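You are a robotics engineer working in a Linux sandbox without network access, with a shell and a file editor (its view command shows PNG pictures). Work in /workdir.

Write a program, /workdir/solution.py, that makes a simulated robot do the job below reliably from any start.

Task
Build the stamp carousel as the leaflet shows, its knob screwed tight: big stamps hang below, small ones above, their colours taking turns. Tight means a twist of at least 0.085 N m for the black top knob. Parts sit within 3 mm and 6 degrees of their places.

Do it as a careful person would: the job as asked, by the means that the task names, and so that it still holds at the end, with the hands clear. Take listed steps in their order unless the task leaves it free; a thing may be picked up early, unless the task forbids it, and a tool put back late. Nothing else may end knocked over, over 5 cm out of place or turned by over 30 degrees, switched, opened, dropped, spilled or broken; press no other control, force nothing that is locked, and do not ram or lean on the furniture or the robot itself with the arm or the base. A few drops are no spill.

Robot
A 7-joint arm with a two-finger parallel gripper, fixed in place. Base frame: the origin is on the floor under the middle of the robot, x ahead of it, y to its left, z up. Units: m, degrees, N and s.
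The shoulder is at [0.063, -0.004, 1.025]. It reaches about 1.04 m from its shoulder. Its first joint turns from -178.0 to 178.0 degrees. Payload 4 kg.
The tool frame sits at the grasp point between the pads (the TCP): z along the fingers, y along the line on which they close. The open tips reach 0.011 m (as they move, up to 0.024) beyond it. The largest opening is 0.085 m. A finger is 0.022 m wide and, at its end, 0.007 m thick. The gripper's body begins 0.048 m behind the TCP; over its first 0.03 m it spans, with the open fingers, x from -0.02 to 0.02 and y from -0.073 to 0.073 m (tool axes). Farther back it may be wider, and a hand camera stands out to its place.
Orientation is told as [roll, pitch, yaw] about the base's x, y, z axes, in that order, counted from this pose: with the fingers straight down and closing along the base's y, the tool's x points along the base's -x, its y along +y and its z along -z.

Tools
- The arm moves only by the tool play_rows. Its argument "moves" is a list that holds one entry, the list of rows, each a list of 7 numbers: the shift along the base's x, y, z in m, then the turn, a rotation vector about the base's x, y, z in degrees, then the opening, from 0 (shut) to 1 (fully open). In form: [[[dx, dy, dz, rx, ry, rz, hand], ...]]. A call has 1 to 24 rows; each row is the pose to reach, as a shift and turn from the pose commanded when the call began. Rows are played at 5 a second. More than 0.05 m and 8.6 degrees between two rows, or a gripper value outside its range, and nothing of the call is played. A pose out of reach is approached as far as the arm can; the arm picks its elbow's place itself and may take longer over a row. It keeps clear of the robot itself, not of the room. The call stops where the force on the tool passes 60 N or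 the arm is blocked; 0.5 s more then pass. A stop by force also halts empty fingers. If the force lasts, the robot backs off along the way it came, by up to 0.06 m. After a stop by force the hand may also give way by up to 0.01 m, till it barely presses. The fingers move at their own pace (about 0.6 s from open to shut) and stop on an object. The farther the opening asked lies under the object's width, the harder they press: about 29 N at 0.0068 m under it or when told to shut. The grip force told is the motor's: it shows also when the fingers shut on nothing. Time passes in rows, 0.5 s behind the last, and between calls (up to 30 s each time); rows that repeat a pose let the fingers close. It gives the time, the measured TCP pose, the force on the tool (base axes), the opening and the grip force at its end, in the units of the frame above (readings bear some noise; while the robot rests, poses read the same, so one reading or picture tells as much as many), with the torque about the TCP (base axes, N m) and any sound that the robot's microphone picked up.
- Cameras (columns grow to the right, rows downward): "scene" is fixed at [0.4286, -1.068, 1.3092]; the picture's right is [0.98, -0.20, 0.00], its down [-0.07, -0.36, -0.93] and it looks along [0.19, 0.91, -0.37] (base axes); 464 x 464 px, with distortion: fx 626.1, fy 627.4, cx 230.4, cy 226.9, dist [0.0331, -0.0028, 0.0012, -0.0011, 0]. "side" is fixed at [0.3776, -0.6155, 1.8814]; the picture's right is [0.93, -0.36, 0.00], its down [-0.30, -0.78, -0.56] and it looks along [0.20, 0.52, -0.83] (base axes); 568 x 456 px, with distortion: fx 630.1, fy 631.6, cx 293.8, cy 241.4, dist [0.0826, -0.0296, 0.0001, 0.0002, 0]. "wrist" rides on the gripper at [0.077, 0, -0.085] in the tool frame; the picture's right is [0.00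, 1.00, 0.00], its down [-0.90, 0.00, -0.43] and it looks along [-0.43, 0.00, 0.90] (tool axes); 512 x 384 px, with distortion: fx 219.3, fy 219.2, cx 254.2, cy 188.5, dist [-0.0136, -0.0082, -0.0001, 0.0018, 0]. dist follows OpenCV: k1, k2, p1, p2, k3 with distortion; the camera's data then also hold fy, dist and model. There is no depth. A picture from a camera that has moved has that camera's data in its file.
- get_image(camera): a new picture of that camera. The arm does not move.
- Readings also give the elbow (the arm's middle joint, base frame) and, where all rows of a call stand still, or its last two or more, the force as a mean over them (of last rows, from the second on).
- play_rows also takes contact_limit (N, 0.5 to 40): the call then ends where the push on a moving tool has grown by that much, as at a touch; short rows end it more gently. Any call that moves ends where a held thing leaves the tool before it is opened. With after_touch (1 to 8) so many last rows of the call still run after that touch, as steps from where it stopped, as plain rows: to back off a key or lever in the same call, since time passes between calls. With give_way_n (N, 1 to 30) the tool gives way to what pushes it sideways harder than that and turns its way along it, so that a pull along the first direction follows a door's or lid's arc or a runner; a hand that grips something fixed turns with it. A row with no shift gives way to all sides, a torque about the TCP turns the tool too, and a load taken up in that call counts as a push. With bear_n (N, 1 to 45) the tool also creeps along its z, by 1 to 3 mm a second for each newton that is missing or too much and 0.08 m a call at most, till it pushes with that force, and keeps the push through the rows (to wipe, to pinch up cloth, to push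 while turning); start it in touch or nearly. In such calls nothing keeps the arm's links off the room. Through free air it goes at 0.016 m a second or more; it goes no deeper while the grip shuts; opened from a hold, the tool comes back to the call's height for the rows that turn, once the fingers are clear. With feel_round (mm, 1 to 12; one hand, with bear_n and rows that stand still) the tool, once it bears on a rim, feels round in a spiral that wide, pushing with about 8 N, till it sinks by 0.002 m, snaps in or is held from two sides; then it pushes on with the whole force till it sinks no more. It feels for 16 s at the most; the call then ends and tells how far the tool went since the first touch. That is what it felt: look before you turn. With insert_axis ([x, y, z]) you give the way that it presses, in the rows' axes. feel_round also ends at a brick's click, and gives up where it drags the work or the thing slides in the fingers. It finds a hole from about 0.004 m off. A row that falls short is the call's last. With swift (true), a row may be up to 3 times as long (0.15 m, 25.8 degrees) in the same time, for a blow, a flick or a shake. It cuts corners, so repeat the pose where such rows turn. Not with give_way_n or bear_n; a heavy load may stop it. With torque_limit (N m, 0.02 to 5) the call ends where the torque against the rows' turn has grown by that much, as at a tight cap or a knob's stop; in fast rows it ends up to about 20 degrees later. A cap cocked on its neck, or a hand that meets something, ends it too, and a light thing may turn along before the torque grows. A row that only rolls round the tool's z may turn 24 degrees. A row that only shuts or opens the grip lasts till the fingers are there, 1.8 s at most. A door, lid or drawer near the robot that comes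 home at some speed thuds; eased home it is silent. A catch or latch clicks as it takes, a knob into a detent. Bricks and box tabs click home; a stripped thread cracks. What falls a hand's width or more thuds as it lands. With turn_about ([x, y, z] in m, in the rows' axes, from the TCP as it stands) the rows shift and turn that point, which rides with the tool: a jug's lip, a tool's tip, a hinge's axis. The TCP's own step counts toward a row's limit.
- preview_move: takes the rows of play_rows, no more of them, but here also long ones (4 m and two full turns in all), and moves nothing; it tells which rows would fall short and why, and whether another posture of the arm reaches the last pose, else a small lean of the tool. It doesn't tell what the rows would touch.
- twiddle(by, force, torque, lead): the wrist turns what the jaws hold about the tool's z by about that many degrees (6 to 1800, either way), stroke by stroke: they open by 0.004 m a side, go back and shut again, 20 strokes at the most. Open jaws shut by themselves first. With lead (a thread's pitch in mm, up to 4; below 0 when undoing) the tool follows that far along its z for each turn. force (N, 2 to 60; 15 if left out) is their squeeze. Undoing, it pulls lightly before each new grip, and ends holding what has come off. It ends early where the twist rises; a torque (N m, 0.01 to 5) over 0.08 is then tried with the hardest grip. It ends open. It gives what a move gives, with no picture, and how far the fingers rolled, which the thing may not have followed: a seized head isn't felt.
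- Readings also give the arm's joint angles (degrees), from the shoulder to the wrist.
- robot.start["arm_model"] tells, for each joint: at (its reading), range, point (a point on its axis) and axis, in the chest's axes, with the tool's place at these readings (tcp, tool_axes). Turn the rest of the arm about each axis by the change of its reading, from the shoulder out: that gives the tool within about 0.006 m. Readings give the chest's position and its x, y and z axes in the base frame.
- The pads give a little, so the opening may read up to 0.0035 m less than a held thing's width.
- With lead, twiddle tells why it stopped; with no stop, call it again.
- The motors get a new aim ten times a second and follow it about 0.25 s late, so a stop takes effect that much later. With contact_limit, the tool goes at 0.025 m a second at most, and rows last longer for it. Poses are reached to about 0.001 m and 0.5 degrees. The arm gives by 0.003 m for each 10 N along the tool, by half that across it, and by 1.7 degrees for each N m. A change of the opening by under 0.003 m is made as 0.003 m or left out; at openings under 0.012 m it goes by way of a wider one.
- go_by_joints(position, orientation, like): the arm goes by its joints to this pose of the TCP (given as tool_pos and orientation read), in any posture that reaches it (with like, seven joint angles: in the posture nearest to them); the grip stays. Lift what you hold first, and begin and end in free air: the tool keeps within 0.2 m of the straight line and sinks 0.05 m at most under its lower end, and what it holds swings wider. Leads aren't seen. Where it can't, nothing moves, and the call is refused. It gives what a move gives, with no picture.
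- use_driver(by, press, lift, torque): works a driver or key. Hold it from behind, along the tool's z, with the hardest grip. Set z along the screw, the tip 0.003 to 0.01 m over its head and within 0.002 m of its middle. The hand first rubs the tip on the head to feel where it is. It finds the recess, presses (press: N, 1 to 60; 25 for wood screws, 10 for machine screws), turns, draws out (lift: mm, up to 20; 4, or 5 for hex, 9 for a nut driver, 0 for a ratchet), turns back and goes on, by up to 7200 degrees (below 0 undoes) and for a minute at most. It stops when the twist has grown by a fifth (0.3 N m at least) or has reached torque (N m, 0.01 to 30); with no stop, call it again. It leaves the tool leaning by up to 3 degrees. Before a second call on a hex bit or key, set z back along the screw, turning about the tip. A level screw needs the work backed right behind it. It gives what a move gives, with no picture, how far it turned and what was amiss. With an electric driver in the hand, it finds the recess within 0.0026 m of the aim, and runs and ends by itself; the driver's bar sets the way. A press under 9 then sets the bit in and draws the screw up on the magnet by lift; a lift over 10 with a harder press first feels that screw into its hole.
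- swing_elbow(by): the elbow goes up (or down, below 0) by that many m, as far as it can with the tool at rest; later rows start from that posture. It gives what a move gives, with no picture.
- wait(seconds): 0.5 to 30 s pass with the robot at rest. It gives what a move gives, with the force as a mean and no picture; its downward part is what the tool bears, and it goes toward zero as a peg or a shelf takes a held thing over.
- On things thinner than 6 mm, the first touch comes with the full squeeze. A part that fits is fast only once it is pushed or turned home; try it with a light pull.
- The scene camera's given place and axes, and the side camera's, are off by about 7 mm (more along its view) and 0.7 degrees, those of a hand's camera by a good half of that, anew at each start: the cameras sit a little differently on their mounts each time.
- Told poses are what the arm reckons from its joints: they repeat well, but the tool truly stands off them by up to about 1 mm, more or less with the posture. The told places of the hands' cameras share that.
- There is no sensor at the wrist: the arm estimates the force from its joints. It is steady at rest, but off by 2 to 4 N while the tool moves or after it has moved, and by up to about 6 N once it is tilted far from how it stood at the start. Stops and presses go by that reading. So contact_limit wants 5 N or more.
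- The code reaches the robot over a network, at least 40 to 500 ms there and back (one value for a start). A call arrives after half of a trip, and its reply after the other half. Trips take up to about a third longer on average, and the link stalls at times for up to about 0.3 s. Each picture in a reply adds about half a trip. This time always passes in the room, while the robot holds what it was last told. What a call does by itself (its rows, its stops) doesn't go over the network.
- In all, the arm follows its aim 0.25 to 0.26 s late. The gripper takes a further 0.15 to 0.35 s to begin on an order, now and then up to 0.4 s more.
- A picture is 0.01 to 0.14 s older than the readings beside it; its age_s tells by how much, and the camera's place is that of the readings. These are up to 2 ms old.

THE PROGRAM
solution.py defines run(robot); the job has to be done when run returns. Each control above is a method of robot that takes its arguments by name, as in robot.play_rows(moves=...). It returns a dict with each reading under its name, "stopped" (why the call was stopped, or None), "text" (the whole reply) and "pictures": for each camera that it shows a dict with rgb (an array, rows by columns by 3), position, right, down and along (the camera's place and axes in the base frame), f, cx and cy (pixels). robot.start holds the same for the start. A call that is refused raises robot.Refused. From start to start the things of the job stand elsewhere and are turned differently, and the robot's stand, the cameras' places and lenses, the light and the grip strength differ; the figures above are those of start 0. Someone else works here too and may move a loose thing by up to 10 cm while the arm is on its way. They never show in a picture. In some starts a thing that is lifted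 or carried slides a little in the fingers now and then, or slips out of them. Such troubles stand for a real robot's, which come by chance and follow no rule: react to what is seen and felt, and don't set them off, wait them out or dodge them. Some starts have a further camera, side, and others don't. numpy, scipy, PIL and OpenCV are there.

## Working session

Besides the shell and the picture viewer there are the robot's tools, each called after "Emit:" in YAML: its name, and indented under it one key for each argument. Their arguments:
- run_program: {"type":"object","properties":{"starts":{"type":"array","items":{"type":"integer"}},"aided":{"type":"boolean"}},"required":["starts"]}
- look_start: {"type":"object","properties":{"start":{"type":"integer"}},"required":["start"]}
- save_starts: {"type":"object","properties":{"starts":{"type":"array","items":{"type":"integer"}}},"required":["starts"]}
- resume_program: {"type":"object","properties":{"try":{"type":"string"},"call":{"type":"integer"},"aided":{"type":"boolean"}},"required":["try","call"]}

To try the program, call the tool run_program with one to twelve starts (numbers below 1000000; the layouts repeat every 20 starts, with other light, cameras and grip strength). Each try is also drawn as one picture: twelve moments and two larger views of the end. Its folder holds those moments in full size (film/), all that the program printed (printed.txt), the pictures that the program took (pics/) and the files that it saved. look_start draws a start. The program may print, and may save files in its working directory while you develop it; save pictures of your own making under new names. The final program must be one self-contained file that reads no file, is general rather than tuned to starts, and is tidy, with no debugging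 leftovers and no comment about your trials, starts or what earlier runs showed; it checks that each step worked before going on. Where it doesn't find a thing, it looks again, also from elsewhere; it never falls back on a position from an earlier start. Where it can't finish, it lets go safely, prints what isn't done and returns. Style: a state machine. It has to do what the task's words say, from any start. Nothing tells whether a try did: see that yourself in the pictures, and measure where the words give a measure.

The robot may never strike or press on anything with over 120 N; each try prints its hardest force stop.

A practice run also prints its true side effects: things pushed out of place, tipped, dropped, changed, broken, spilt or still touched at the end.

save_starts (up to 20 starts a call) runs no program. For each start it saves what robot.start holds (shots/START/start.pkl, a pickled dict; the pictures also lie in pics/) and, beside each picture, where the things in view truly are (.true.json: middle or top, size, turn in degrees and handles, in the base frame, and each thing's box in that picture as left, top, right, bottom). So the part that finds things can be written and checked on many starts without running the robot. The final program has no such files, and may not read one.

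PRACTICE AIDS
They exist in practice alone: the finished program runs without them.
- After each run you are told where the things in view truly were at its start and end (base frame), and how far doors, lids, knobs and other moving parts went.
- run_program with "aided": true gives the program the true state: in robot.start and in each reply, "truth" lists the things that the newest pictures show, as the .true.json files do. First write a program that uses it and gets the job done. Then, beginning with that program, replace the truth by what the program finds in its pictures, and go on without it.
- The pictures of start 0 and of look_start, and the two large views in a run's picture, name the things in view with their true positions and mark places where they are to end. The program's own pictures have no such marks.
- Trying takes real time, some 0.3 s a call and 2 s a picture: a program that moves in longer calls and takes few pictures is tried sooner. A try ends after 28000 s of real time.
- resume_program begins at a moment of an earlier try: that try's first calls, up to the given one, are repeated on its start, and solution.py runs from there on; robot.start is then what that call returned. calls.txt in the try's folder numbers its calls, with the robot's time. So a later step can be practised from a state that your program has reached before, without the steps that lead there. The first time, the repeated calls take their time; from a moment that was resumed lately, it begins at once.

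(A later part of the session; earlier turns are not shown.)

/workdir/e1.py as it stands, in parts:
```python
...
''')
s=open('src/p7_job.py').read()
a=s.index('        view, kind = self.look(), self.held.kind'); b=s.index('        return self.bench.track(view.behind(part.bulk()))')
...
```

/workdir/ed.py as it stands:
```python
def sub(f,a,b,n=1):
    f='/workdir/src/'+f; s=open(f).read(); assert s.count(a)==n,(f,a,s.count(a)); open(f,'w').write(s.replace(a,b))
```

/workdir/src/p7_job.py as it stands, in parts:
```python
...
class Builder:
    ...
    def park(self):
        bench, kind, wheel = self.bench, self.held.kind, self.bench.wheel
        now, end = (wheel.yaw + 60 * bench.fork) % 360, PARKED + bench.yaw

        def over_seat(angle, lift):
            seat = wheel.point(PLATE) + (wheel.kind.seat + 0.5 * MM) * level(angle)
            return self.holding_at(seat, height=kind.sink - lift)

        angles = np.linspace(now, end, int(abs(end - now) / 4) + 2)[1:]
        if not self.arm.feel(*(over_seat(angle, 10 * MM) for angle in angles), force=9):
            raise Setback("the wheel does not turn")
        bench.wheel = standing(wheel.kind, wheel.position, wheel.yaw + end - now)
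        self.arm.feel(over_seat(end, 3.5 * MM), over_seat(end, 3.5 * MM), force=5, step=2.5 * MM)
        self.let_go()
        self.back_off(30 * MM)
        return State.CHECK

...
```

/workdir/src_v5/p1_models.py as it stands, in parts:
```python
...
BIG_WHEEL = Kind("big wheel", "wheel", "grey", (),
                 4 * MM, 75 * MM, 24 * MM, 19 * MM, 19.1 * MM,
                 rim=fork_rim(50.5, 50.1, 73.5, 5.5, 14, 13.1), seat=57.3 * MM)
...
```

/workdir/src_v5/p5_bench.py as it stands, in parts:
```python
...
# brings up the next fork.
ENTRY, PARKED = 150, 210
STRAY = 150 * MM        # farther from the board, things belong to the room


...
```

```bash
cd /workdir && cat src/p4_arm.py src/p6_plans.py
```

```text
# --------------------------------------------------------------------------------- arm
# An "aim" is a pose of the hand: the TCP's x, y and z, its heading and its tilt.

SHORTEST, LONGEST = 0.255, 0.73     # from the shoulder to the wrist
SWING_HEIGHT = 1.08
GIVE = 0.6 * MM                     # by so much the stretched arm gives for each newton


class Setback(Exception):
    """A step did not go as it should."""


class Slipped(Setback):
    """The held part has left the fingers."""


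class OutOfReach(Setback):
    """A joint has come to its end."""


def aim_at(point, grip_point, heading, tilt):
    """The aim that brings `grip_point` of the tool frame to `point`."""
    return np.array([*(point - hand_rotation(heading, tilt) @ grip_point), heading, tilt])


def pose_of(aim):
    return frame(aim[:3], hand_rotation(aim[3], aim[4]))


def aim_of(pose):
    heading = wrap(bearing(pose[:3, 1]) + 90)
    tilt = np.degrees(np.arctan2(pose[:3, 2] @ level(heading), -pose[2, 2]))
    return np.array([*pose[:3, 3], heading, tilt])


def shifted(aim, shift):
    return aim + np.append(shift, (0, 0))


def in_steps(path, step):
    """Aims that lead from the first of a path's aims through the others."""
    aims = []
    for start, end in zip(path, path[1:]):
        change = end - start
        count = max(np.linalg.norm(change[:3]) / step, np.linalg.norm(change[3:]) / 8, 1)
        aims += list(np.linspace(start, end, int(np.ceil(count)) + 1)[1:])
    return aims


def crossing(start, end):
    """A path on which the hand turns far only while nearly upright, lest its wrist flip over."""
    if abs(end[3] - start[3]) < 25 or max(start[4], end[4]) <= 30:
        return [start, end]
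    path = np.linspace(start, end, 4)
    path[1:3, 3:] = [(heading, min(tilt, 10)) for heading, tilt in (start[3:], end[3:])]
    return list(path)


class Arm:
    """Moves the hand, and keeps track of the pose that it was last told."""

    def __init__(self, robot):
        self.robot, self.reading, self.calibration = robot, robot.start, Calibration()
        self.opening, self.held_width = self.width, None
        self.commanded, self.aim = self.told, aim_of(self.told)
        self.touched = False        # after a touch, the commanded height is known only roughly
        self.way_back = []          # aims that lead out of where a joint came to its end
        self.shoulder = self.joints[1][0]
        self.wrist_length = np.linalg.norm(self.told[:3, 3] - self.joints[5][0])

    @property
    def joints(self):
        """A point on each joint's axis, and that axis."""
        model, link, joints = self.robot.start["arm_model"], frame(self.reading["chest position"]), []
        for point, axis, at, angle in zip(np.array(model["point"]), np.array(model["axis"]),
                                          model["at"], self.reading["joint angles"]):
            joints.append((carry(link, point), link[:3, :3] @ axis))
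            link = link @ frame(point, turn(axis, angle - at)) @ frame(-point)
        return joints

    @property
    def told(self):
        """The tool's pose as the robot tells it."""
        rotation = Rotation.from_euler("xyz", self.reading["orientation"], degrees=True)
        return frame(self.reading["tool_pos"], rotation.as_matrix() @ FINGERS_DOWN)

    @property
    def pose(self):
        return self.calibration.skew(self.joints) @ self.told

    @property
    def width(self):
        return self.reading["grip_width"]

    @property
    def roll(self):
        """The last joint's angle, which grows with the heading."""
        return self.reading["joint angles"][6]

    @property
    def is_flipped(self):
        """Whether the wrist has turned over, which brings its joints near their ends."""
        twist, bend = self.reading["joint angles"][4:6]
        return abs(twist) > 110 or bend < 0 and (abs(twist) > 70 or self.aim[4] < 30)

    def wrist(self, aim):
        """Where the wrist would be, from the shoulder."""
        return carry(pose_of(aim), -UP * self.wrist_length) - self.shoulder

    def is_cramped(self, aim):
        """Whether the elbow would have to bend too far, at that aim or on rising from it."""
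        x, y, z = self.wrist(aim)
        return np.linalg.norm((x, y, max(z, 0))) < SHORTEST

    def reaches(self, *aims):
        return all(np.linalg.norm(self.wrist(aim)) < LONGEST and not self.is_cramped(aim) for aim in aims)

    def drawn_in(self, aim):
        """The aim, or the nearest one of its height that the arm is long enough for."""
        wrist = self.wrist(aim)
        spare = np.sqrt(max(LONGEST ** 2 - wrist[2] ** 2, 0)) / np.hypot(*wrist[:2])
        return shifted(aim, wrist * (1, 1, 0) * min(spare - 1, 0))

    def adopt(self, reading):
        """Takes the measured pose as the commanded one, without losing count of turns."""
        heading = self.aim[3] - self.roll
        self.reading = reading
        heading += self.roll
        self.commanded, self.aim = self.told, aim_of(self.pose)
        self.aim[3] = heading + wrap(self.aim[3] - heading)

    def play(self, aims, **limits):
        """One call's rows. Tells whether they all ran."""
        to_told = np.linalg.inv(self.calibration.skew(self.joints))
        rows = []
        for aim in aims:
            pose = to_told @ pose_of(aim)
            rotation = Rotation.from_matrix(pose[:3, :3] @ self.commanded[:3, :3].T)
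            rows.append([*(pose[:3, 3] - self.commanded[:3, 3]).tolist(),
                         *rotation.as_rotvec(degrees=True).tolist(),
                         float(min(self.opening / FULL_OPENING, 1))])
        self.reading = self.robot.play_rows(moves=[rows], **limits)
        stopped, too_far = self.reading["stopped"] or "", "out of reach" in self.reading["text"]
        path, self.aim, self.commanded = [self.aim] + aims, aims[-1], to_told @ pose_of(aims[-1])
        reached = self.pose[:3, 3]
        short = bool(stopped) or np.linalg.norm(reached - self.aim[:3]) > (5 if limits else 8) * MM
        if too_far or "bear_n" in limits or "the measured one" in stopped or short and not limits:
            self.adopt(self.reading)
        elif short:
            self.aim = min(in_steps(path, 0.2 * MM), key=lambda point: np.linalg.norm(point[:3] - reached))
            self.touched = True
            if stopped:
                self.commanded = to_told @ pose_of(self.aim)
        if self.held_width and (self.width < 0.75 * self.held_width or "left the tool" in stopped):
            self.held_width = None
            raise Slipped("the part slipped out of the fingers")
        if too_far and (short or np.abs(self.aim - path[-1]).max() > 2):
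            nearest = np.linalg.norm((path - self.aim) / (MM, MM, MM, 0.5, 0.5), axis=1).argmin()
            self.way_back = path[:max(nearest, 1)][:-6:-1]
            raise OutOfReach("a joint has come to its end")
        if short and not limits:
            raise Setback("the arm stopped short")
        return not short

    def move(self, *aims, step=40 * MM, **limits):
        """Goes through the aims on straight lines. Tells whether it got there untouched."""
        rows = in_steps((self.aim,) + aims, step)
        return all(self.play(rows[i:i + 20], **limits) for i in range(0, len(rows), 20))

    def settle(self, aim):
        """Goes gently to an aim in free air, and learns from where it comes to rest."""
        self.move(aim, aim, step=15 * MM)
        shares, self.touched = (0.25, 0.25, 0.9 if self.touched else 0.25), False
        self.commanded = frame(shares * (self.told - self.commanded)[:3, 3]) @ self.commanded

    def feel(self, *aims, force=7, step=5 * MM):
        """Moves slowly, and stops at a touch. Tells whether it got there untouched."""
        return self.move(*aims, step=step, contact_limit=force)

    def press(self, aims, **more):
        """Presses down lightly all through some rows."""
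        self.play(aims, bear_n=8, insert_axis=[0, 0, -1], **more)
        if not self.reading["stopped"]:
            self.commanded[2, 3] -= GIVE * np.clip(self.reading["force"][2] - 1, 0, 8)
        self.touched = True

    def feel_round(self):
        """Presses down lightly, and circles till what it holds sinks."""
        self.press([self.aim] * 2, feel_round=4)

    def press_and_roll(self, roll):
        """Presses down lightly, and turns the last joint to an angle."""
        end = self.aim + (0, 0, 0, roll - self.roll, 0)
        self.press([self.aim] * 2 + list(np.linspace(self.aim, end, int(abs(roll - self.roll) / 18) + 2)))

    def swing(self, aim):
        """Rises well over everything, and goes to an aim by the joints, so that the elbow is
        up and the wrist untwisted."""
        with suppress(OutOfReach):
            self.move(self.drawn_in(shifted(self.aim, UP * max(SWING_HEIGHT - self.aim[2], 0))))
        angles = Rotation.from_matrix(hand_rotation(*aim[3:]) @ FINGERS_DOWN).as_euler("xyz", degrees=True)
        self.reading = self.robot.go_by_joints(position=aim[:3].tolist(), orientation=angles.tolist(),
                                               like=[0, 10, 0, 100, 0, 50, 0])
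        self.aim, self.commanded = aim, pose_of(aim)

    def retrace(self):
        """Goes a little way back from where a joint came to its end."""
        with suppress(OutOfReach):
            self.move(*self.way_back, step=20 * MM)

    def open(self, width):
        self.opening, self.held_width = width, None
        self.play([self.aim])

    def grip(self, width):
        """Shuts the fingers, gently at first. Tells whether they hold something that wide."""
        tolerance = max(3 * MM, 0.12 * width)
        for self.opening in (width - tolerance, 0.0):
            self.play([self.aim] * 2)
            if self.reading["finger_force"] < 5:
                break
        if self.opening == 0 and abs(self.width - width) < tolerance:
            self.held_width = width
        return self.held_width is not None

    def twiddle(self, **orders):
        """Turns what is between the fingers, and lets it go. Tells why it stopped, if it did."""
        self.held_width = None
        self.adopt(self.robot.twiddle(**orders))
        self.opening = self.width
        return self.reading["stopped"]


# ------------------------------------------------------------------------------ grasps

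SPARE = 15 * MM     # by so much the fingers open wider than a part
TIGHTEST = 1.5 * MM  # the least room round the hand ...
ROOMY = 9 * MM      # ... and that beyond which more is no better


class Use(Enum):
    """What a hold is good for."""
    PLACE = auto()      # the part can go on to its place
    TURN_UP = auto()    # it has fallen over, and can be set down a quarter turn more upright
    SHIFT = auto()      # it can only be set down elsewhere, the way it was


class Hold(NamedTuple):
    """A way to have a part between the pads."""
    use: Use
    height: float       # of the held spot, along the part's axis
    width: float
    heading: float
    tilt: float
    cost: float = 0.0


class Grasp(NamedTuple):
    merit: float        # the room round the hand, less something for awkwardness
    hold: Hold
    aim: np.ndarray
    entry: np.ndarray   # the aim from which the hand comes in ...
    way_out: np.ndarray  # ... and that to which it takes the part


def viewpoint(aim):
    """The aim from which a part is looked at before it is taken."""
    return shifted(aim, 30 * MM * (UP - level(aim[3])))


def entry_over(aim, kind):
    return shifted(aim, UP * max(20 * MM, kind.height - kind.grip_height + 14 * MM))


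def grip_point_for(step, tilt, height):
    """Where a part goes between the pads, so that they keep off a floor that far under it or,
    for a flat part, just brush it."""
    point, room = np.array(step.grip_point) * MM, height - np.clip(height - 2.5 * MM, -MM, MM)
    sine, cosine = np.sin(np.radians(tilt)), np.cos(np.radians(tilt))
    if (point - PAD_CORNER) @ (sine, 0, -cosine) <= room:
        return point
    inward = min(room / max(2 * sine, 1e-6), -PAD_CORNER[0])
    return PAD_CORNER + (inward, 0, (inward * sine - room) / cosine)


def holds(part, step, is_flat):
    """The ways to hold a part: the handy ones, and the makeshift ones."""
    kind, tilts = part.kind, (0, 15, 30, 45, 60)
    usual = kind.grip_height, kind.grip_width
    if not part.lies:
        use, tilt = (Use.PLACE, 0 if is_flat else step.tilt) if part.upright else (Use.TURN_UP, 55)
        headings = range(-165, 166, 15)
        return ([Hold(use, *usual, heading, tilt, is_flat * ROOMY) for heading in headings],
                [Hold(Use.SHIFT, *usual, heading, tilt, 20 * MM) for heading in headings for tilt in tilts])
    along = bearing(-part.axis)
    grips = [(usual, angle, skew) for angle in (0, 180) for skew in (0, -15, 15, -30, 30)]
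    grips += [((0.1 * kind.height, 2 * kind.radius), angle, skew) for angle in (0, 180) for skew in (-15, 0, 15)]
    grips += [((0.5 * kind.height, kind.height), angle, skew) for angle in (90, 270) for skew in (-15, 0, 15)]
    return ([Hold(Use.TURN_UP, *usual, along, tilt) for tilt in (55, 45)],
            [Hold(Use.SHIFT, *spot, wrap(along + angle + skew), tilt, (20 + abs(skew) / 6 + (spot != usual)) * MM)
             for spot, angle, skew in grips for tilt in tilts])


def try_hold(arm, bench, part, hold, over_floor):
    """The grasp for a hold: from above or else, to get under the wheels, from the side. None
    if the arm does not reach or has no room."""
    grip_point = grip_point_for(bench.step_for(part.kind), hold.tilt, over_floor)
    aim = aim_at(part.point(hold.height), grip_point, hold.heading, hold.tilt)
    if not arm.reaches(aim, viewpoint(aim), shifted(aim, 80 * MM * UP)):
        return None
    points = hand_points(round((hold.width + SPARE) / MM))

    def room_at(on_way, beneath=False):
        return clearance(carry(pose_of(on_way), points), bench.obstacles(part, beneath))

    def room_toward(end):
        return min(room_at(end), *(room_at(on_way, True) for on_way in np.linspace(aim, end, 4)))

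    entry = way_out = entry_over(aim, part.kind)
    room, cost = room_at(aim), hold.cost + abs(hold.heading) * 0.015 * MM
    if room < TIGHTEST and bench.wheel and hold.use is not Use.PLACE:
        entry = way_out = shifted(aim, 15 * MM * UP - 40 * MM * level(hold.heading))
        room, cost = room_toward(entry), cost + 3 * MM
    if room >= TIGHTEST and bench.wheel and bench.from_rod(part) < BIG_WHEEL.radius:
        outward = level(bearing(part.point(part.kind.height / 2) - bench.rod))
        way_out = shifted(aim, 15 * MM * UP + (BIG_WHEEL.radius + 15 * MM - bench.from_rod(part)) * outward)
        room = min(room, room_toward(way_out)) if arm.reaches(way_out) else 0.0
    return Grasp(min(room, ROOMY) - cost, hold, aim, entry, way_out) if room >= TIGHTEST else None


def plan_grasp(arm, bench, part, makeshift=True):
    """The best way to take a part, or None."""
    kind = part.kind
    floor = min(part.position[2], part.point(kind.height)[2], np.inf if bench.is_on_foot(part) else bench.board)
    over_floor = kind.grip_width / 2 if part.lies else part.point(kind.grip_height)[2] - floor
    for rank in holds(part, bench.step_for(kind), over_floor < 5 * MM)[:1 + makeshift]:
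        grasps = [grasp for hold in rank if (grasp := try_hold(arm, bench, part, hold, over_floor))]
        if grasps:
            return max(grasps, key=lambda grasp: grasp.merit)
    return None


def between_pads(part, tool, hold):
    """A part in the tool frame, after the closing pads have centred it and set it square."""
    pose = np.linalg.inv(tool) @ part.pose
    spot, axis = carry(pose, UP * hold.height), pose[:3, 2]
    square = axis * ((0, 1, 0) if abs(axis[1]) > 0.7 else (1, 0, 1))
    twist = np.append(-spot[1] * Y, np.cross(axis, square / np.linalg.norm(square)))
    return Part(part.kind, twisted(pose, twist, spot))


def upright_tilt(held):
    """The hand's tilt at which the part that it holds is upright."""
    return float(np.degrees(np.arctan2(held.axis[0], -held.axis[2])))


def plan_putting_down(arm, bench, held, hold):
    """An aim that sets the held part on a free place of the board, from which it can be taken
    well; or None."""
    kind, tilt = held.kind, hold.tilt if hold.use is Use.SHIFT else upright_tilt(held)
    if abs(tilt) > 90:      # a part that was on its head is laid on its side
        tilt -= np.copysign(90, tilt)
    points, obstacles = hand_points(round((hold.width + SPARE) / MM)), bench.obstacles()
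    middle = held.point(kind.height / 2)
    bulk = np.concatenate([held.bulk(), hand_points(round(hold.width / MM))])
    height = -((bulk - middle) @ hand_rotation(0, tilt)[2]).min()
    enough = max(kind.radius, kind.height / 2) + 30 * MM
    places = sorted(bench.places, key=lambda place: -min(clearance(place[None], obstacles, 0.2), enough))
    best_merit, best_aim = -1.0, None
    for place in [place for place in places if not bench.is_in_way(standing(kind, place))][:40]:
        for heading in sorted(range(-150, 151, 30), key=lambda heading: abs(heading - hold.heading)):
            aim = aim_at(place + UP * height, middle, heading, tilt)
            part = at_rest(Part(kind, pose_of(aim) @ held.pose), bench.board)
            if bench.is_in_way(part) or not arm.reaches(aim, shifted(aim, 120 * MM * UP)):
                continue
            room = min(clearance(carry(pose_of(aim), points), obstacles),
                       min(clearance(np.array([[x, y, bench.board]]), obstacles, 0.2) - radius
                           for x, y, radius, *_ in part.columns()))
            grasp = room > 4 * MM and plan_grasp(arm, bench, part, makeshift=False)
            merit = grasp.merit + grasp.hold.cost + min(room, ROOMY) if grasp else -0.5
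            if merit > 1.6 * ROOMY:
                return aim
            if room > 4 * MM and merit > best_merit:
                best_merit, best_aim = merit, aim
    return best_aim
```

```bash
cd /workdir && cat > e2.py <<'E'
from ed import sub
sub('p5_bench.py','''ENTRY, PARKED = 150, 210
''','''ENTRY, PARKED = 150, 210
LEEWAY = 2              # degrees that the big wheel, loose on the rod, is left to turn on by
''')
sub('p7_job.py','''        now, end = (wheel.yaw + 60 * bench.fork) % 360, PARKED + bench.yaw
''','''        now = (wheel.yaw + 60 * bench.fork) % 360
        end = PARKED + bench.yaw - LEEWAY * (wheel.kind is BIG_WHEEL)
''')
E
python e2.py; cat src/p1_models.py
```

```text
"""Builds the stamp carousel: sleeves, washers and wheels go over the rod, the stamps are
hung in the wheels' forks, and the knob is screwed tight.

Everything is found with the wrist camera, by fitting outlines of the parts to its pictures.
Lengths are in metres and angles in degrees, in the robot's base frame.
"""
import copy
import itertools
from collections import Counter
from contextlib import suppress
from dataclasses import dataclass, replace
from enum import Enum, auto
from functools import lru_cache, partial
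from typing import NamedTuple

import cv2
import numpy as np
from scipy.spatial.transform import Rotation

MM = 0.001
X, Y, UP = np.eye(3)


# ------------------------------------------------------------------------------ frames

def turn(axis, degrees):
    return Rotation.from_rotvec(np.asarray(axis, float) * degrees, degrees=True).as_matrix()


def frame(position, rotation=np.eye(3)):
    result = np.eye(4)
    result[:3, :3], result[:3, 3] = rotation, position
    return result


def carry(pose, points):
    """Takes points from the frame `pose` into the frame around it."""
    return np.asarray(points) @ pose[:3, :3].T + pose[:3, 3]


def twisted(pose, twist, pivot):
    """`pose` after a shift (twist[:3]) and a turn about `pivot` (twist[3:], radians)."""
    rotation = Rotation.from_rotvec(twist[3:]).as_matrix()
    return frame(pivot + twist[:3] - rotation @ pivot, rotation) @ pose


def level(degrees):
    """The level unit vector with that bearing."""
    return np.array([np.cos(np.radians(degrees)), np.sin(np.radians(degrees)), 0.0])


def bearing(vector):
    return float(np.degrees(np.arctan2(vector[1], vector[0])))


def wrap(degrees, period=360.0):
    return (degrees + period / 2) % period - period / 2


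def apart(a, b):
    """Distance of two points as seen from above."""
    return float(np.hypot(a[0] - b[0], a[1] - b[1]))


# ------------------------------------------------------------------------------- parts

PLATE = 4 * MM          # thickness of the wheels' plates


def lathe(*profile):
    """Surface points of a convex round solid, from (height, radius) pairs in mm."""
    ring = np.array([level(a) for a in np.arange(0, 360, 7.5)])
    return np.concatenate([ring * r + UP * z for z, r in profile]) * MM


def fork_rim(flat, slot_end, tip, slot, root_width, tip_width):
    """Points and tangents round the top face of a wheel with six forks (sizes in mm)."""
    middle = flat * level(30)[:2]
    root = middle + (middle[1] - root_width) / level(30)[0] * level(-60)[:2]
    half = [((slot_end, slot - 1), (slot_end, 1)), ((tip - 2, slot), (slot_end + 2, slot)),
            ((tip, tip_width - 1.5), (tip, slot + 1.5)), (root + (2, 0), (tip - 2, tip_width)),
            (middle + level(-60)[:2], root + 1.5 * level(120)[:2])]
    sides = [((b[0], -b[1]), (a[0], -a[1])) for a, b in half] + half
    points, tangents = [], []
    for a, b in np.array(sides, float):
        for share in np.linspace(0, 1, max(2, int(np.linalg.norm(b - a) / 2.5))):
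            points.append([*(a + share * (b - a)), PLATE / MM])
            tangents.append([*(b - a) / np.linalg.norm(b - a), 0])
    forks = [turn(UP, a).T for a in range(0, 360, 60)]
    return (np.concatenate([np.array(points) @ fork for fork in forks]) * MM,
            np.concatenate([np.array(tangents) @ fork for fork in forks]))


@dataclass(frozen=True, eq=False)
class Kind:
    """A kind of part. Its frame has z along its axis and the origin in its underside."""
    name: str
    family: str
    colour: str             # what it is spotted by
    solids: tuple           # (colour, surface points) of the convex pieces that show well
    mark: float             # height of the spot that it is spotted by
    radius: float
    height: float
    grip_height: float = 0.0
    grip_width: float = 0.0
    rim: tuple = ()         # wheels: outline of the plate
    seat: float = 0.0       # wheels: radius at which the stamps hang
    sink: float = 0.0       # stamps: height that is level with the plate's top when hung


def big_stamp(colour):
    head = lathe((38, 5), (42, 9.9), (46, 10.2), (53, 10.3), (56, 9.1), (57.5, 4))
    neck = lathe((14, 4.3), (38, 4.4))
    return Kind(f"big {colour} stamp", "stamp", colour, ((colour, head), (colour, neck)),
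                49 * MM, 13.5 * MM, 58 * MM, 50 * MM, 20.5 * MM, sink=42 * MM)


def small_stamp(colour):
    head = lathe((31, 4), (34.2, 7.9), (37.5, 8.2), (43, 8.3), (45.8, 7.2), (47.5, 3.2))
    neck = lathe((11, 3.6), (31, 3.9))
    return Kind(f"small {colour} stamp", "stamp", colour, ((colour, head), (colour, neck)),
                40 * MM, 9.5 * MM, 48 * MM, 42.5 * MM, 16.6 * MM, sink=34 * MM)


BORE = 4.2      # radius of the holes, in mm
FOOT = Kind("foot", "foot", "black", (("black", lathe((0, 61.7), (7, 62.2))),),
            4 * MM, 62 * MM, 16 * MM)
SLEEVE = Kind("sleeve", "sleeve", "black", (("black", lathe((56, BORE))),),
              56 * MM, 6.8 * MM, 56 * MM, 46 * MM, 13.3 * MM)
SLEEVE_RIM = replace(SLEEVE, solids=(("white", lathe((56, 6.8))),))
LYING_SLEEVE = replace(SLEEVE, colour="steel", solids=(("steel", lathe((0, 5), (56, 5))),), mark=28 * MM)
WASHER = Kind("washer", "washer", "white", (("white", lathe((3, 11))),),
              3 * MM, 11 * MM, 3 * MM, 1.5 * MM, 21.4 * MM)
SHADED_WASHER = replace(WASHER, solids=(("any", lathe((3, 11))), ("any", lathe((1.5, BORE)))))
KNOB = Kind("knob", "knob", "black",
            (("black", lathe((0, 11.8), (12, 12.7), (16.7, 12.2), (18.7, 11.2), (21, 3))),),
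            10 * MM, 13 * MM, 21 * MM, 13 * MM, 25.8 * MM)
BIG_WHEEL = Kind("big wheel", "wheel", "grey", (),
                 4 * MM, 75 * MM, 24 * MM, 19 * MM, 19.1 * MM,
                 rim=fork_rim(50.5, 50.1, 73.5, 5.5, 14, 13.1), seat=57.3 * MM)
SMALL_WHEEL = Kind("small wheel", "wheel", "grey", (),
                   4 * MM, 57.5 * MM, 24 * MM, 19 * MM, 19.1 * MM,
                   rim=fork_rim(36.8, 34.7, 55.3, 5, 13.5, 12.6), seat=39.7 * MM)
RED, BLUE = big_stamp("red"), big_stamp("blue")
GREEN, YELLOW = small_stamp("green"), small_stamp("yellow")

BOARD = 9 * MM          # thickness of the board that the parts wait on
PEG = 9 * MM            # the washers wait on pegs of this height
ROD_TOP = 193 * MM      # over the board
ROD_SHOULDER = 183 * MM  # where the rod's thin, threaded tip begins
FOOT_RIM = 7 * MM       # height of the foot's edge


class Column(NamedTuple):
    """An upright cylinder to keep clear of."""
    x: float
    y: float
    radius: float
    top: float
    bottom: float = 0.0


@dataclass(eq=False)
class Part:
    kind: Kind
    pose: np.ndarray
    support: float = 1.0    # share of its outline in view that the pictures confirmed
    in_view: int = 0        # points of its outline that were in view

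    @property
    def position(self):
        return self.pose[:3, 3]

    @property
    def axis(self):
        return self.pose[:3, 2]

    @property
    def yaw(self):
        return bearing(self.pose[:3, 0])

    @property
    def upright(self):
        return self.axis[2] > 0.7

    @property
    def lies(self):
        """Whether it is on its side."""
        return abs(self.axis[2]) <= 0.7

    @property
    def look(self):
        """The kind, as it shows in this posture."""
        return self.kind if self.upright else lying_look(self.kind)

    def point(self, height):
        return self.position + self.axis * height

    def bulk(self):
        """Points round the cylinder that the part fits into."""
        radius, height = self.kind.radius / MM, self.kind.height / MM
        return carry(self.pose, lathe((0, radius), (height, radius), (0, radius / 2), (0, 0)))

    def columns(self):
        kind = self.kind
        if kind.rim:
            return [Column(*self.position[:2], kind.radius, self.point(PLATE + 3 * MM)[2]),
                    Column(*self.position[:2], 10 * MM, self.point(kind.height)[2])]
        rise = kind.radius * np.hypot(*self.axis[:2])
        return [Column(*self.point(height)[:2], kind.radius, self.point(height)[2] + rise)
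                for height in np.linspace(kind.height, 0, 1 if self.upright else 5)]


def lying_look(kind):
    """A standing sleeve mirrors the board and shows little but its bore; a lying one shows whole."""
    return LYING_SLEEVE if kind is SLEEVE else kind


def standing(kind, place, yaw=0.0):
    return Part(kind, frame(place, turn(UP, yaw)))


def upturned(part):
    return Part(part.kind, part.pose @ frame(UP * part.kind.height, turn(X, 180)))


def lying(kind, place, direction):
    """A part on its side, with its mark over `place` and its top toward `direction`."""
    thickness = kind.grip_width / 2
    droop = np.degrees((kind.radius - thickness) / (0.75 * kind.height))
    rotation = turn(UP, direction) @ turn(Y, 90 + droop)
    return Part(kind, frame(place + UP * thickness - rotation[:, 2] * lying_look(kind).mark, rotation))


def at_rest(part, floor):
    """A part after it has been let go just over a floor of that height."""
    place = np.append(part.point(part.look.mark)[:2], floor)
    if part.lies:           # of a sleeve, either end may count as its top
        return lying(part.kind, place, 180 + wrap(bearing(part.axis) - 180, 180 if part.kind is SLEEVE else 360))
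    stood = standing(part.kind, place, part.yaw)
    return stood if part.upright else upturned(stood)


# -------------------------------------------------------------------------------- hand

FINGERS_DOWN = np.diag([-1.0, 1.0, -1.0])
FULL_OPENING = 85 * MM
CAMERA_IN_TOOL = frame(np.array([77, 0, -85]) * MM, turn(Y, -25.5) @ turn(UP, 90))
PAD_CORNER = np.array([-11, 0, 24.3]) * MM      # the pads' lowest point when the hand leans


class Calibration(NamedTuple):
    """How the truth differs from what the robot tells."""
    mount: np.ndarray = np.eye(4)       # the camera's pose, seen from its told one
    drift: np.ndarray = np.zeros(3)     # between the told places of camera and tool
    offsets: np.ndarray = np.zeros(7)   # of the joints' readings, in radians

    def skew(self, joints):
        """The frame that turns a told pose into the true one; `joints` are (point, axis)."""
        result = np.eye(4)
        for (point, axis), offset in zip(joints, self.offsets):
            result = twisted(result, np.append(np.zeros(3), axis * offset), point)
        return result


def hand_rotation(heading, tilt):
    """The fingers lean by `tilt` toward `heading`, with the camera on that side."""
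    return turn(UP, heading) @ turn(Y, -tilt) @ turn(UP, 180) @ FINGERS_DOWN


def prism(x_range, outline):
    """Corners of a convex piece of the hand: an outline in (y, z) drawn along x, in mm."""
    return np.array([[(x, y, z) for y, z in outline] for x in x_range], float) * MM


def block(x_range, half_width, z_range):
    (low, high), w = z_range, half_width
    return prism(x_range, [(-w, low), (w, low), (w, high), (-w, high)])


@lru_cache(maxsize=None)
def hand_pieces(opening_mm):
    """The hand as convex pieces in the tool frame; the first six are the fingers."""
    pad = opening_mm / 2
    swing = np.arcsin((pad - 5.5) / 57.5)
    joint = -77.5 + 57.5 * np.cos(swing)
    tip = joint + 44.5
    knee_y, knee_z = 30.6 + 31.7 * np.sin(swing + 1.0), -83.5 + 31.7 * np.cos(swing + 1.0)
    finger = [
        prism((-11, 11), [(pad, tip), (pad + 7.5, tip), (pad + 10, tip - 38), (pad, tip - 38)]),
        prism((-14, 14), [(pad + 2, tip - 36), (pad + 14, tip - 36), (pad + 31, joint - 3),
                          (knee_y + 7, knee_z), (knee_y, knee_z - 8), (25, -92)]),
        prism((-19.5, 19.5), [(pad + 1.5, joint + 4), (pad + 13, joint + 4), (20, -80), (7, -80)])]
    return finger + [piece * (1, -1, 1) for piece in finger] + [
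        block((-22, 22), 38, (-85, -53)),           # palm
        block((-38, 38), 40, (-140, -88)),          # body
        block((-46, 46), 46, (-330, -140)),         # wrist
        block((-57, -32), 22, (-120, -83)),         # box behind the palm
        block((38, 98), 20, (-118, -82)),           # camera and its stalk
        block((37, 80), 46, (-162, -140))]          # housing above the camera


@lru_cache(maxsize=None)
def hand_points(opening_mm, with_fingers=True):
    """Points all over the hand, in the tool frame."""
    spacing, points = 7 * MM, []
    for near, far in hand_pieces(opening_mm)[0 if with_fingers else 6:]:
        rim = np.concatenate([np.linspace(a, b, int(np.linalg.norm(b - a) / spacing) + 2)[1:]
                              for a, b in zip(near, np.roll(near, -1, axis=0))])
        middle, depth = rim.mean(axis=0), far[0] - near[0]
        face = np.concatenate([middle + (rim[::2] - middle) * share for share in (0.2, 0.45, 0.7)])
        points += [rim + depth * share for share in np.linspace(0, 1, int(depth[0] / spacing) + 2)]
        points += [face, face + depth]
    return np.concatenate(points)


def clearance(points, columns, enough=30 * MM):
    """The least gap between some points and columns."""
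    axis_x, axis_y, radius, top, bottom = np.array(columns).T
    x, y, z = points[points[:, 2] < top.max() + enough].T[:, :, None]
    aside = np.hypot(x - axis_x, y - axis_y) - radius
    return float(np.maximum(aside, np.maximum(z - top, bottom - z)).min(initial=enough))
```

```bash
cd /workdir && cat src/p2_vision.py src/p3_search.py
```

```text
# ---------------------------------------------------------------------------- pictures

# Colours are taken relative to the board's. Each mix of them falls by about 1 from a thing of
# that colour to the board. An edge of the colour "any" is a change of colour either way.
COLOUR_MIXES = {
    "red": (1.2, -1.3, -0.4), "blue": (-1.0, -0.4, 0.9), "green": (-1.5, 1.4, -0.4),
    "yellow": (0.4, 0.5, -1.4), "grey": (-0.7, 0.0, 2.0), "white": (0.0, 0.0, 1.0),
    "black": (-0.6, -0.5, -0.3), "any": ((0.6, -2.5), (0.6, 0.0), (0.6, 2.5))}
# Shading makes rounded things look this many pixels slimmer than they are.
EDGE_LOSS = {"red": 0.3, "blue": 0.3, "green": 0.3, "yellow": 0.3, "black": 0.2}


def board_colour(rgb, tint=None):
    """The board's colour in a picture; `tint` is its colour in an earlier one."""
    pixels = rgb[::4, ::4].reshape(-1, 3).astype(np.float32) + 1
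    brightness = pixels.mean(axis=1)
    if tint is None:
        pixels = pixels[brightness > 0.6 * np.percentile(brightness, 80)]
        warmth = pixels[:, 0] / pixels[:, 2]
        return np.median(pixels[warmth > np.median(warmth)], axis=0)
    ratio = pixels / tint
    gain = ratio.mean(axis=1)
    alike = (np.ptp(ratio, axis=1) < 0.12 * gain) & (gain > 0.5)
    return tint * (np.percentile(gain[alike], 60) if alike.sum() > 200 else 1.0)


class View:
    """A picture of the wrist camera, with the pose it was taken from."""

    def __init__(self, picture, arm, tint):
        self.focus = np.array([picture["f"], picture.get("fy", picture["f"])])
        self.centre = np.array([picture["cx"], picture["cy"]])
        self.distortion = np.array(picture.get("dist", np.zeros(5)), float)
        axes = np.array([picture["right"], picture["down"], picture["along"]]).T
        self.told = frame(picture["position"], Rotation.from_matrix(axes).as_matrix())
        self.tint = board_colour(picture["rgb"], tint)
        self.rgb = cv2.GaussianBlur(picture["rgb"].astype(np.float32), (0, 0), 0.6) / self.tint
        self.drift = (self.told @ np.linalg.inv(CAMERA_IN_TOOL) - arm.told)[:3, 3]
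        self.joints = arm.joints
        self.correct(arm.calibration)
        self.hidden = self.finger_mask(arm.width)
        self.ground = np.zeros_like(self.hidden)    # what parts may lie on, other than wood

    def correct(self, calibration):
        nominal = calibration.skew(self.joints) @ frame(-calibration.drift) @ self.told
        self.pose = nominal @ calibration.mount
        self.inverse = np.linalg.inv(self.pose)
        self.tool = nominal @ np.linalg.inv(CAMERA_IN_TOOL)

    def finger_mask(self, opening):
        mask = np.zeros(self.rgb.shape[:2], np.uint8)
        for piece in hand_pieces(round(opening / MM))[:7]:
            corners = carry(self.tool, piece.reshape(-1, 3))
            inside = (corners[:, None] + np.linspace(0, 1, 5)[:, None, None, None]
                      * (corners[None] - corners[:, None])).reshape(-1, 3)
            pixels = self.project(inside)
            pixels = pixels[np.abs(pixels - self.centre).max(axis=1) < 500]
            if len(pixels) > 2:
                cv2.fillConvexPoly(mask, cv2.convexHull(pixels.round().astype(np.int32)), 1)
        return cv2.dilate(mask, np.ones((5, 5), np.uint8))

    def without(self, mask):
        """The same picture with some more of it set aside."""
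        view = copy.copy(self)
        view.hidden = self.hidden | cv2.dilate(mask, np.ones((5, 5), np.uint8))
        return view

    def covered_by(self, *solids):
        mask = np.zeros_like(self.hidden)
        for points in solids:
            pixels = np.clip(self.project(points), -2000, 2000).round().astype(np.int32)
            cv2.fillConvexPoly(mask, cv2.convexHull(pixels), 1)
        return mask

    def behind(self, *solids):
        """The same picture without what some convex solids cover."""
        return self.without(self.covered_by(*solids))

    def project(self, points):
        """Pixels of points; those far outside the field of view land far off the picture."""
        local = carry(self.inverse, points)
        flat = local[..., :2] / np.maximum(local[..., 2:], 1e-3)
        x, y = flat[..., 0], flat[..., 1]
        r2 = np.minimum(x * x + y * y, 3.0)
        k1, k2, p1, p2, k3 = self.distortion
        radial = 1 + r2 * (k1 + r2 * (k2 + r2 * k3))
        near_x, near_y = np.clip(x, -2, 2), np.clip(y, -2, 2)
        bent = np.stack([x * radial + 2 * p1 * near_x * near_y + p2 * (r2 + 2 * near_x ** 2),
                         y * radial + 2 * p2 * near_x * near_y + p1 * (r2 + 2 * near_y ** 2)], -1)
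        return bent * self.focus + self.centre

    def at_height(self, pixel, z):
        """The point of height z that a pixel shows, or None."""
        matrix = np.array([[self.focus[0], 0, self.centre[0]],
                           [0, self.focus[1], self.centre[1]], [0, 0, 1]])
        flat = cv2.undistortPoints(np.array([[pixel]], float), matrix, self.distortion)[0, 0]
        ray, origin = self.pose[:3, :3] @ (*flat, 1), self.pose[:3, 3]
        if ray[2] > -0.3 or origin[2] < z:
            return None
        return origin + ray * (z - origin[2]) / ray[2]

    def scale(self, point):
        """Pixels to the metre at a point."""
        return self.focus[0] / max(carry(self.inverse, point)[2], 0.02)

    def shows(self, pixels):
        rows, columns = self.hidden.shape
        u, v = np.clip(pixels, -1, (columns, rows)).round().astype(int).T
        inside = (u > 2) & (u < columns - 3) & (v > 2) & (v < rows - 3)
        return inside & (self.hidden[v % rows, u % columns] == 0)

    def fall(self, colour, inner, outer):
        """How much a colour falls from the pixels `inner` to the pixels `outer`."""
        a, b = (cv2.remap(self.rgb, pixels.astype(np.float32), None, cv2.INTER_LINEAR,
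                          borderMode=cv2.BORDER_REPLICATE) for pixels in (inner, outer))
        if colour == "steel":       # of any brightness, but never as warm as the board
            return np.log((a + 0.03) / (b + 0.03)) @ (-2.5, 0, 2.5)
        change = (a - b) @ np.array(COLOUR_MIXES[colour])
        return np.linalg.norm(change, axis=-1) if colour == "any" else change

    def mask(self, colour):
        red, green, blue = cv2.split(self.rgb + 0.03)
        light = (red + green + blue) / 3
        found = {
            "red": lambda: (red > 1.55 * green) & (red > 0.4),
            "blue": lambda: (blue > 2.0 * red) & (blue > 0.5),
            "green": lambda: (green > 1.5 * red) & (green > blue) & (green > 0.3),
            "yellow": lambda: (green > 1.75 * blue) & (red < 1.4 * green) & (green > 0.4),
            "grey": lambda: (blue > 1.25 * red) & (blue < 1.9 * red) & (light > 0.6),
            "steel": lambda: (blue > 1.2 * red) & (blue < 1.6 * red) & (green < blue),
            "white": lambda: (blue > 1.12 * red) & (blue < 1.4 * red) & (light > 0.9),
            "wood": lambda: (blue > 0.7 * red) & (blue < 1.13 * red) & (light > 0.5),
            "black": lambda: (light < 0.45) | (light < 0.8) & (blue > 1.13 * red)}[colour]()
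        return (found & (self.hidden == 0)).astype(np.uint8)


# ---------------------------------------------------------------------- fitting outlines

def silhouette(view, points):
    """Evenly spaced points of a convex solid's silhouette, and its corners in the picture."""
    pixels = view.project(points)
    corners = cv2.convexHull(pixels.astype(np.float32), returnPoints=False)[:, 0]
    loop = np.append(corners, corners[0])
    run = np.append(0, np.cumsum(np.linalg.norm(np.diff(pixels[loop], axis=0), axis=1)))
    stops = np.linspace(0, run[-1], int(np.clip(run[-1] / 2, 12, 120)), endpoint=False)
    outline = np.stack([np.interp(stops, run, axis) for axis in points[loop].T], axis=1)
    return outline, pixels[corners].astype(np.float32)


def outlines(view, part):
    """The visible outline of a part, piece by piece: (colour, points, pixels, normals)."""
    pieces = []
    solids = [(colour, *silhouette(view, carry(part.pose, points)))
              for colour, points in part.look.solids]
    for colour, points, own in solids:
        pixels = view.project(points)
        free = np.array([colour == "any" or all(
            cv2.pointPolygonTest(hull, tuple(pixel), True) < -1.5
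            for _, _, hull in solids if hull is not own) for pixel in pixels])
        along = np.roll(pixels, -1, axis=0) - np.roll(pixels, 1, axis=0)
        pieces.append((colour, points[free], pixels[free], along[free]))
    if part.kind.rim:
        points, tangents = part.kind.rim
        pixels = view.project(carry(part.pose, points))
        along = view.project(carry(part.pose, points + tangents * MM)) - pixels
        pieces.append((part.kind.colour, carry(part.pose, points), pixels, along))
    result = []
    for colour, points, pixels, along in pieces:
        normals = along[:, ::-1] * (1, -1) / (np.linalg.norm(along, axis=1)[:, None] + 1e-9)
        seen = view.shows(pixels)
        if seen.any():
            result.append((colour, points[seen], pixels[seen], normals[seen]))
    return result


@dataclass
class Edges:
    """Edges found across an outline."""
    points: np.ndarray      # the outline's points that have one
    gains: np.ndarray       # pixels that each moves across the outline per metre of shift
    offsets: np.ndarray     # pixels from each to its edge
    sought: int             # points of the outline that were in view

    def rows(self, pivot):
        """How the offsets answer a twist about `pivot`."""
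        return np.hstack([self.gains, np.cross(self.points - pivot, self.gains)])


def find_edges(view, part, reach):
    steps = np.arange(-reach - 1.5, reach + 1.6, 0.5)
    found, sought = [(np.zeros((0, 3)), np.zeros((0, 3)), np.zeros(0))], 0
    for colour, points, pixels, normals in outlines(view, part):
        lines = pixels[:, None] + steps[:, None] * normals[:, None]
        fall, places = view.fall(colour, lines[:, :-4], lines[:, 4:]), steps[2:-2]
        peak = (fall[:, 1:-1] >= fall[:, :-2]) & (fall[:, 1:-1] > fall[:, 2:])
        merit = peak * np.minimum(fall[:, 1:-1], 0.6) * np.exp(-0.5 * (places[1:-1] / reach) ** 2)
        row, best = np.arange(len(points)), merit.argmax(axis=1) + 1
        before, top, after = (fall[row, best + k] for k in (-1, 0, 1))
        offsets = places[best] + 0.25 * (before - after) / np.minimum(before - 2 * top + after, -1e-6)
        good = (merit.max(axis=1) > 0) & (top > 0.12) & view.shows(pixels + offsets[:, None] * normals)
        gains = np.stack([((view.project(points + 1e-4 * axis) - pixels) * normals).sum(axis=1)
                          for axis in (X, Y, UP)], axis=1) / 1e-4
        found.append((points[good], gains[good], offsets[good] + EDGE_LOSS.get(colour, 0)))
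        sought += len(points)
    return Edges(*(np.concatenate(column) for column in zip(*found)), sought)


def solve(rows, offsets, so_far, tolerance):
    """A robust least-squares step for unknowns whose likely size is 1."""
    step = np.zeros(rows.shape[1])
    for _ in range(5):
        weights = 2 / (1 + ((offsets - rows @ step) / tolerance) ** 2)
        step = np.linalg.solve(rows.T @ (rows * weights[:, None]) + np.eye(len(step)),
                               rows.T @ (weights * offsets) - so_far)
    return step


def shifts(size, *directions):
    return [np.append(size * direction, np.zeros(3)) for direction in directions]


def turns(degrees, *axes):
    return [np.append(np.zeros(3), np.radians(degrees) * axis) for axis in axes]


def fit(part, views, freedom, reach=6):
    """Moves a part, by the twists in `freedom`, till its outline lies on the pictures' edges."""
    freedom = np.array(freedom).T
    moved, so_far = Part(part.kind, part.pose), np.zeros(freedom.shape[1])
    for pixels in (reach, reach, max(reach / 2, 2), 2, 2):
        pivot = moved.point(part.kind.grip_height)
        edges = [find_edges(view, moved, pixels) for view in views]
        rows = np.concatenate([e.rows(pivot) for e in edges]) @ freedom
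        offsets = np.concatenate([e.offsets for e in edges])
        step = solve(rows, offsets, so_far, pixels / 3)
        so_far += step
        moved.pose = twisted(moved.pose, freedom @ step, pivot)
    moved.in_view = sum(e.sought for e in edges)
    moved.support = np.sum(np.abs(offsets - rows @ step) < 1.0) / max(moved.in_view, 12)
    return moved


def contrast(view, part):
    """How well a part's outline matches the picture just where it is."""
    falls = [view.fall(colour, (pixels - 1.5 * normals)[None], (pixels + 1.5 * normals)[None])[0]
             for colour, _, pixels, normals in outlines(view, part)]
    return float(np.clip(np.concatenate(falls), -0.4, 0.4).mean()) if falls else 0.0


# ------------------------------------------------------------- finding parts, calibrating

ON_TABLE = shifts(10 * MM, X, Y)
SPINNING = turns(10, UP)
FAIR, GOOD = 0.55, 0.8      # shares of an outline that the pictures confirm


def table_freedom(part):
    return ON_TABLE + (SPINNING if part.kind.rim or not part.upright else [])


def propped_freedom(part):
    return table_freedom(part) + shifts(3 * MM, UP) + (turns(4, X, Y) if part.kind.rim or part.lies else [])


def best_yaw(part, view):
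    """A wheel turned to the nearest angle at which its forks match the picture."""
    return max((standing(part.kind, part.position, part.yaw + angle) for angle in range(-30, 30, 3)),
               key=lambda trial: contrast(view, trial))


def spots(view, kind, z, least=0.5):
    """Points of height z at which the picture has a blob of a part's colour and at least a
    share of its size, with bare ground round it."""
    inner = 0.9 * kind.seat if kind.rim else np.abs(kind.solids[0][1][:, 0]).max()
    mask, ground = view.mask(kind.colour), view.mask("wood") | view.ground
    if kind.family != "sleeve":
        _, labels, stats, _ = cv2.connectedComponentsWithStats(1 - mask, connectivity=4)
        widest = 1.2 * inner * view.focus[0] / max(view.pose[2, 3] - z, 0.05)
        mask |= (stats[:, cv2.CC_STAT_AREA] < widest ** 2)[labels]
    depth = cv2.GaussianBlur(cv2.distanceTransform(mask, cv2.DIST_L2, 5), (0, 0), 1.0)
    peaks = (depth >= cv2.dilate(depth, np.ones((7, 7), np.uint8))) & (depth > 0.7)
    points = []
    for v, u in sorted(np.argwhere(peaks), key=lambda pixel: -depth[tuple(pixel)]):
        point = view.at_height((u, v), z)
        if point is None or any(apart(point, other) < inner for other in points):
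            continue
        if not least < (depth[v, u] + 0.7) / (inner * view.scale(point)) < 1.6:
            continue
        ring = view.project(point + lathe((0, kind.radius / MM + 7)))
        columns, rows = ring[view.shows(ring)].round().astype(int).T
        if ground[rows, columns].sum() > 0.3 * max(len(rows), 12):
            points.append(point)
    return points


def standing_guesses(view, kind, floor):
    """Parts of a kind that seem to stand upright at the height `floor`."""
    for point in spots(view, kind, floor + kind.mark):
        part = standing(kind, point - UP * kind.mark)
        yield best_yaw(part, view) if kind.rim else part


def lying_guesses(view, kind, floor):
    """Parts of a kind that seem to lie on their side at the height `floor`."""
    match, is_stamp = partial(contrast, view), kind.family == "stamp"
    for point in spots(view, lying_look(kind), floor + kind.grip_width / 2, 0.35 if is_stamp else 0.5):
        place = np.append(point[:2], floor)
        if kind is SLEEVE:      # the spot may be anywhere along it
            angles = [max(range(90, 270, 10), key=lambda angle: match(lying(kind, place, angle)))]
            ways = range(-24, 25, 6)
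        else:                   # of a stamp, it may be on the neck
            angles, ways = range(0, 360, 15), range(0, 31 if is_stamp else 1, 6)
        yield max((lying(kind, place + level(angle) * way * MM, angle) for angle in angles for way in ways), key=match)


def search(views, kind, guesses, floor, is_likely=bool, freedom=table_freedom):
    """The parts of a kind that the pictures agree on."""
    found = []
    for view in views:
        for guess in filter(is_likely, guesses(view, kind, floor)):
            if all(apart(guess.position, part.position) > 5 * MM for part in found):
                part = fit(guess, [view], freedom(guess))
                if part.support > FAIR:
                    found.append(fit(part, views, freedom(guess), 4))
    return [part for part in found if part.support > FAIR]


def surest(parts):
    """The parts, the surest first, without those that are one with a surer one."""
    distinct = []
    for part in sorted(parts, key=lambda part: -part.support):
        mark = part.point(part.look.mark)
        if all(apart(mark, other.point(other.look.mark)) > 1.5 * part.kind.radius for other in distinct):
            distinct.append(part)
    return distinct


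def shows_hole(view, knob):
    """Whether a knob that seems to stand upright has a dark hole in its upper face."""
    for x, y in itertools.product((-1.5 * MM, 0, 1.5 * MM), repeat=2):
        middle, ring = (view.project(knob.point(KNOB.height) + (x, y, 0) + lathe((0, r))) for r in (0, 6))
        if np.percentile(view.fall("black", middle[None], ring[None]), 15) > 0.1:
            return True
    return False


def seen_in_hand(view, part):
    """A held part where the picture shows it, if it has slid. Sleeves and the knob show too
    little between the fingers to tell."""
    across = view.tool[:3, 1]
    ahead = np.cross(across, UP)
    freedom = shifts(1.5 * MM, ahead, UP) + shifts(0.3 * MM, across)
    if part.kind.rim:
        seen = fit(part, [view], freedom + turns(4, across) + turns(1, ahead) + turns(3, UP))
        return seen if seen.support > 0.35 else part
    if part.kind is WASHER:
        seen = fit(Part(SHADED_WASHER, part.pose), [view], freedom)
    elif part.kind.family == "stamp":
        seen = max((fit(Part(part.kind, frame(-slide * UP) @ part.pose), [view],
                        shifts(0.4 * MM, X, Y) + shifts(3 * MM, UP), 4)
                    for slide in (0, 6 * MM, 12 * MM)), key=lambda trial: trial.support)
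    else:
        return part
    has_slid = seen.support > FAIR and np.linalg.norm(seen.position - part.position) > 2.5 * MM
    return Part(part.kind, seen.pose) if has_slid else part


def find_foot(view):
    """The foot, at the height that its size in the picture tells; or None."""
    feet = [fit(guess, [view], shifts(30 * MM, X, Y, UP), 8)
            for floor in view.pose[2, 3] - np.geomspace(0.22, 0.6, 9)
            for guess in standing_guesses(view, FOOT, floor)]
    feet = [foot for foot in feet if foot.support > 0.7 and foot.in_view > 50]
    return max(feet, key=lambda foot: foot.support * foot.in_view, default=None)


def calibrate(views, parts, mount=np.eye(4)):
    """Calibrates camera and arm by pictures of the same parts, taken from several sides.
    The parts, which stand on one board, are moved to their true places."""
    calibration = Calibration(mount, np.mean([view.drift for view in views], axis=0))
    mount_size, joint_size = np.repeat([5 * MM, np.radians(0.6)], 3), np.radians(0.07)
    part_size = np.array([10 * MM, 10 * MM, 0.2 * MM, 0, 0, 0.1])
    wobble_size = np.repeat([0.25 * MM, np.radians(0.03)], 3)
    # The unknowns: the mount, the joints' offsets, the board's height, each part, each view.
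    board, first_part, first_view = 13, 14, 14 + 6 * len(parts)
    so_far = np.zeros(first_view + 6 * len(views))
    for reach in (8, 8, 5, 3, 2, 2):
        rows, offsets = [], []
        for i, view in enumerate(views):
            view.correct(calibration)
            for k, part in enumerate(parts):
                edges = find_edges(view, part, reach)
                camera = -edges.rows(view.pose[:3, 3]) @ np.kron(np.eye(2), view.pose[:3, :3])
                row = np.zeros((len(camera), len(so_far)))
                row[:, :6] = camera * mount_size
                for j, (point, axis) in enumerate(view.joints):
                    row[:, 6 + j] = -edges.rows(point)[:, 3:] @ axis * joint_size
                row[:, board] = edges.gains[:, 2] * 10 * MM
                row[:, first_part + 6 * k:][:, :6] = edges.rows(part.position) * part_size
                row[:, first_view + 6 * i:][:, :6] = camera * wobble_size
                rows.append(row)
                offsets.append(edges.offsets)
        step = solve(np.concatenate(rows), np.concatenate(offsets), so_far, reach / 3)
        so_far[:first_view] += step[:first_view]
        mount = mount @ twisted(np.eye(4), step[:6] * mount_size, np.zeros(3))
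        calibration = calibration._replace(mount=mount, offsets=so_far[6:13] * joint_size)
        for k, part in enumerate(parts):
            twist = step[first_part + 6 * k:][:6] * part_size
            twist[2] += step[board] * 10 * MM
            part.pose = twisted(part.pose, twist, part.position)
    for view in views:
        view.correct(calibration)
    return calibration
```

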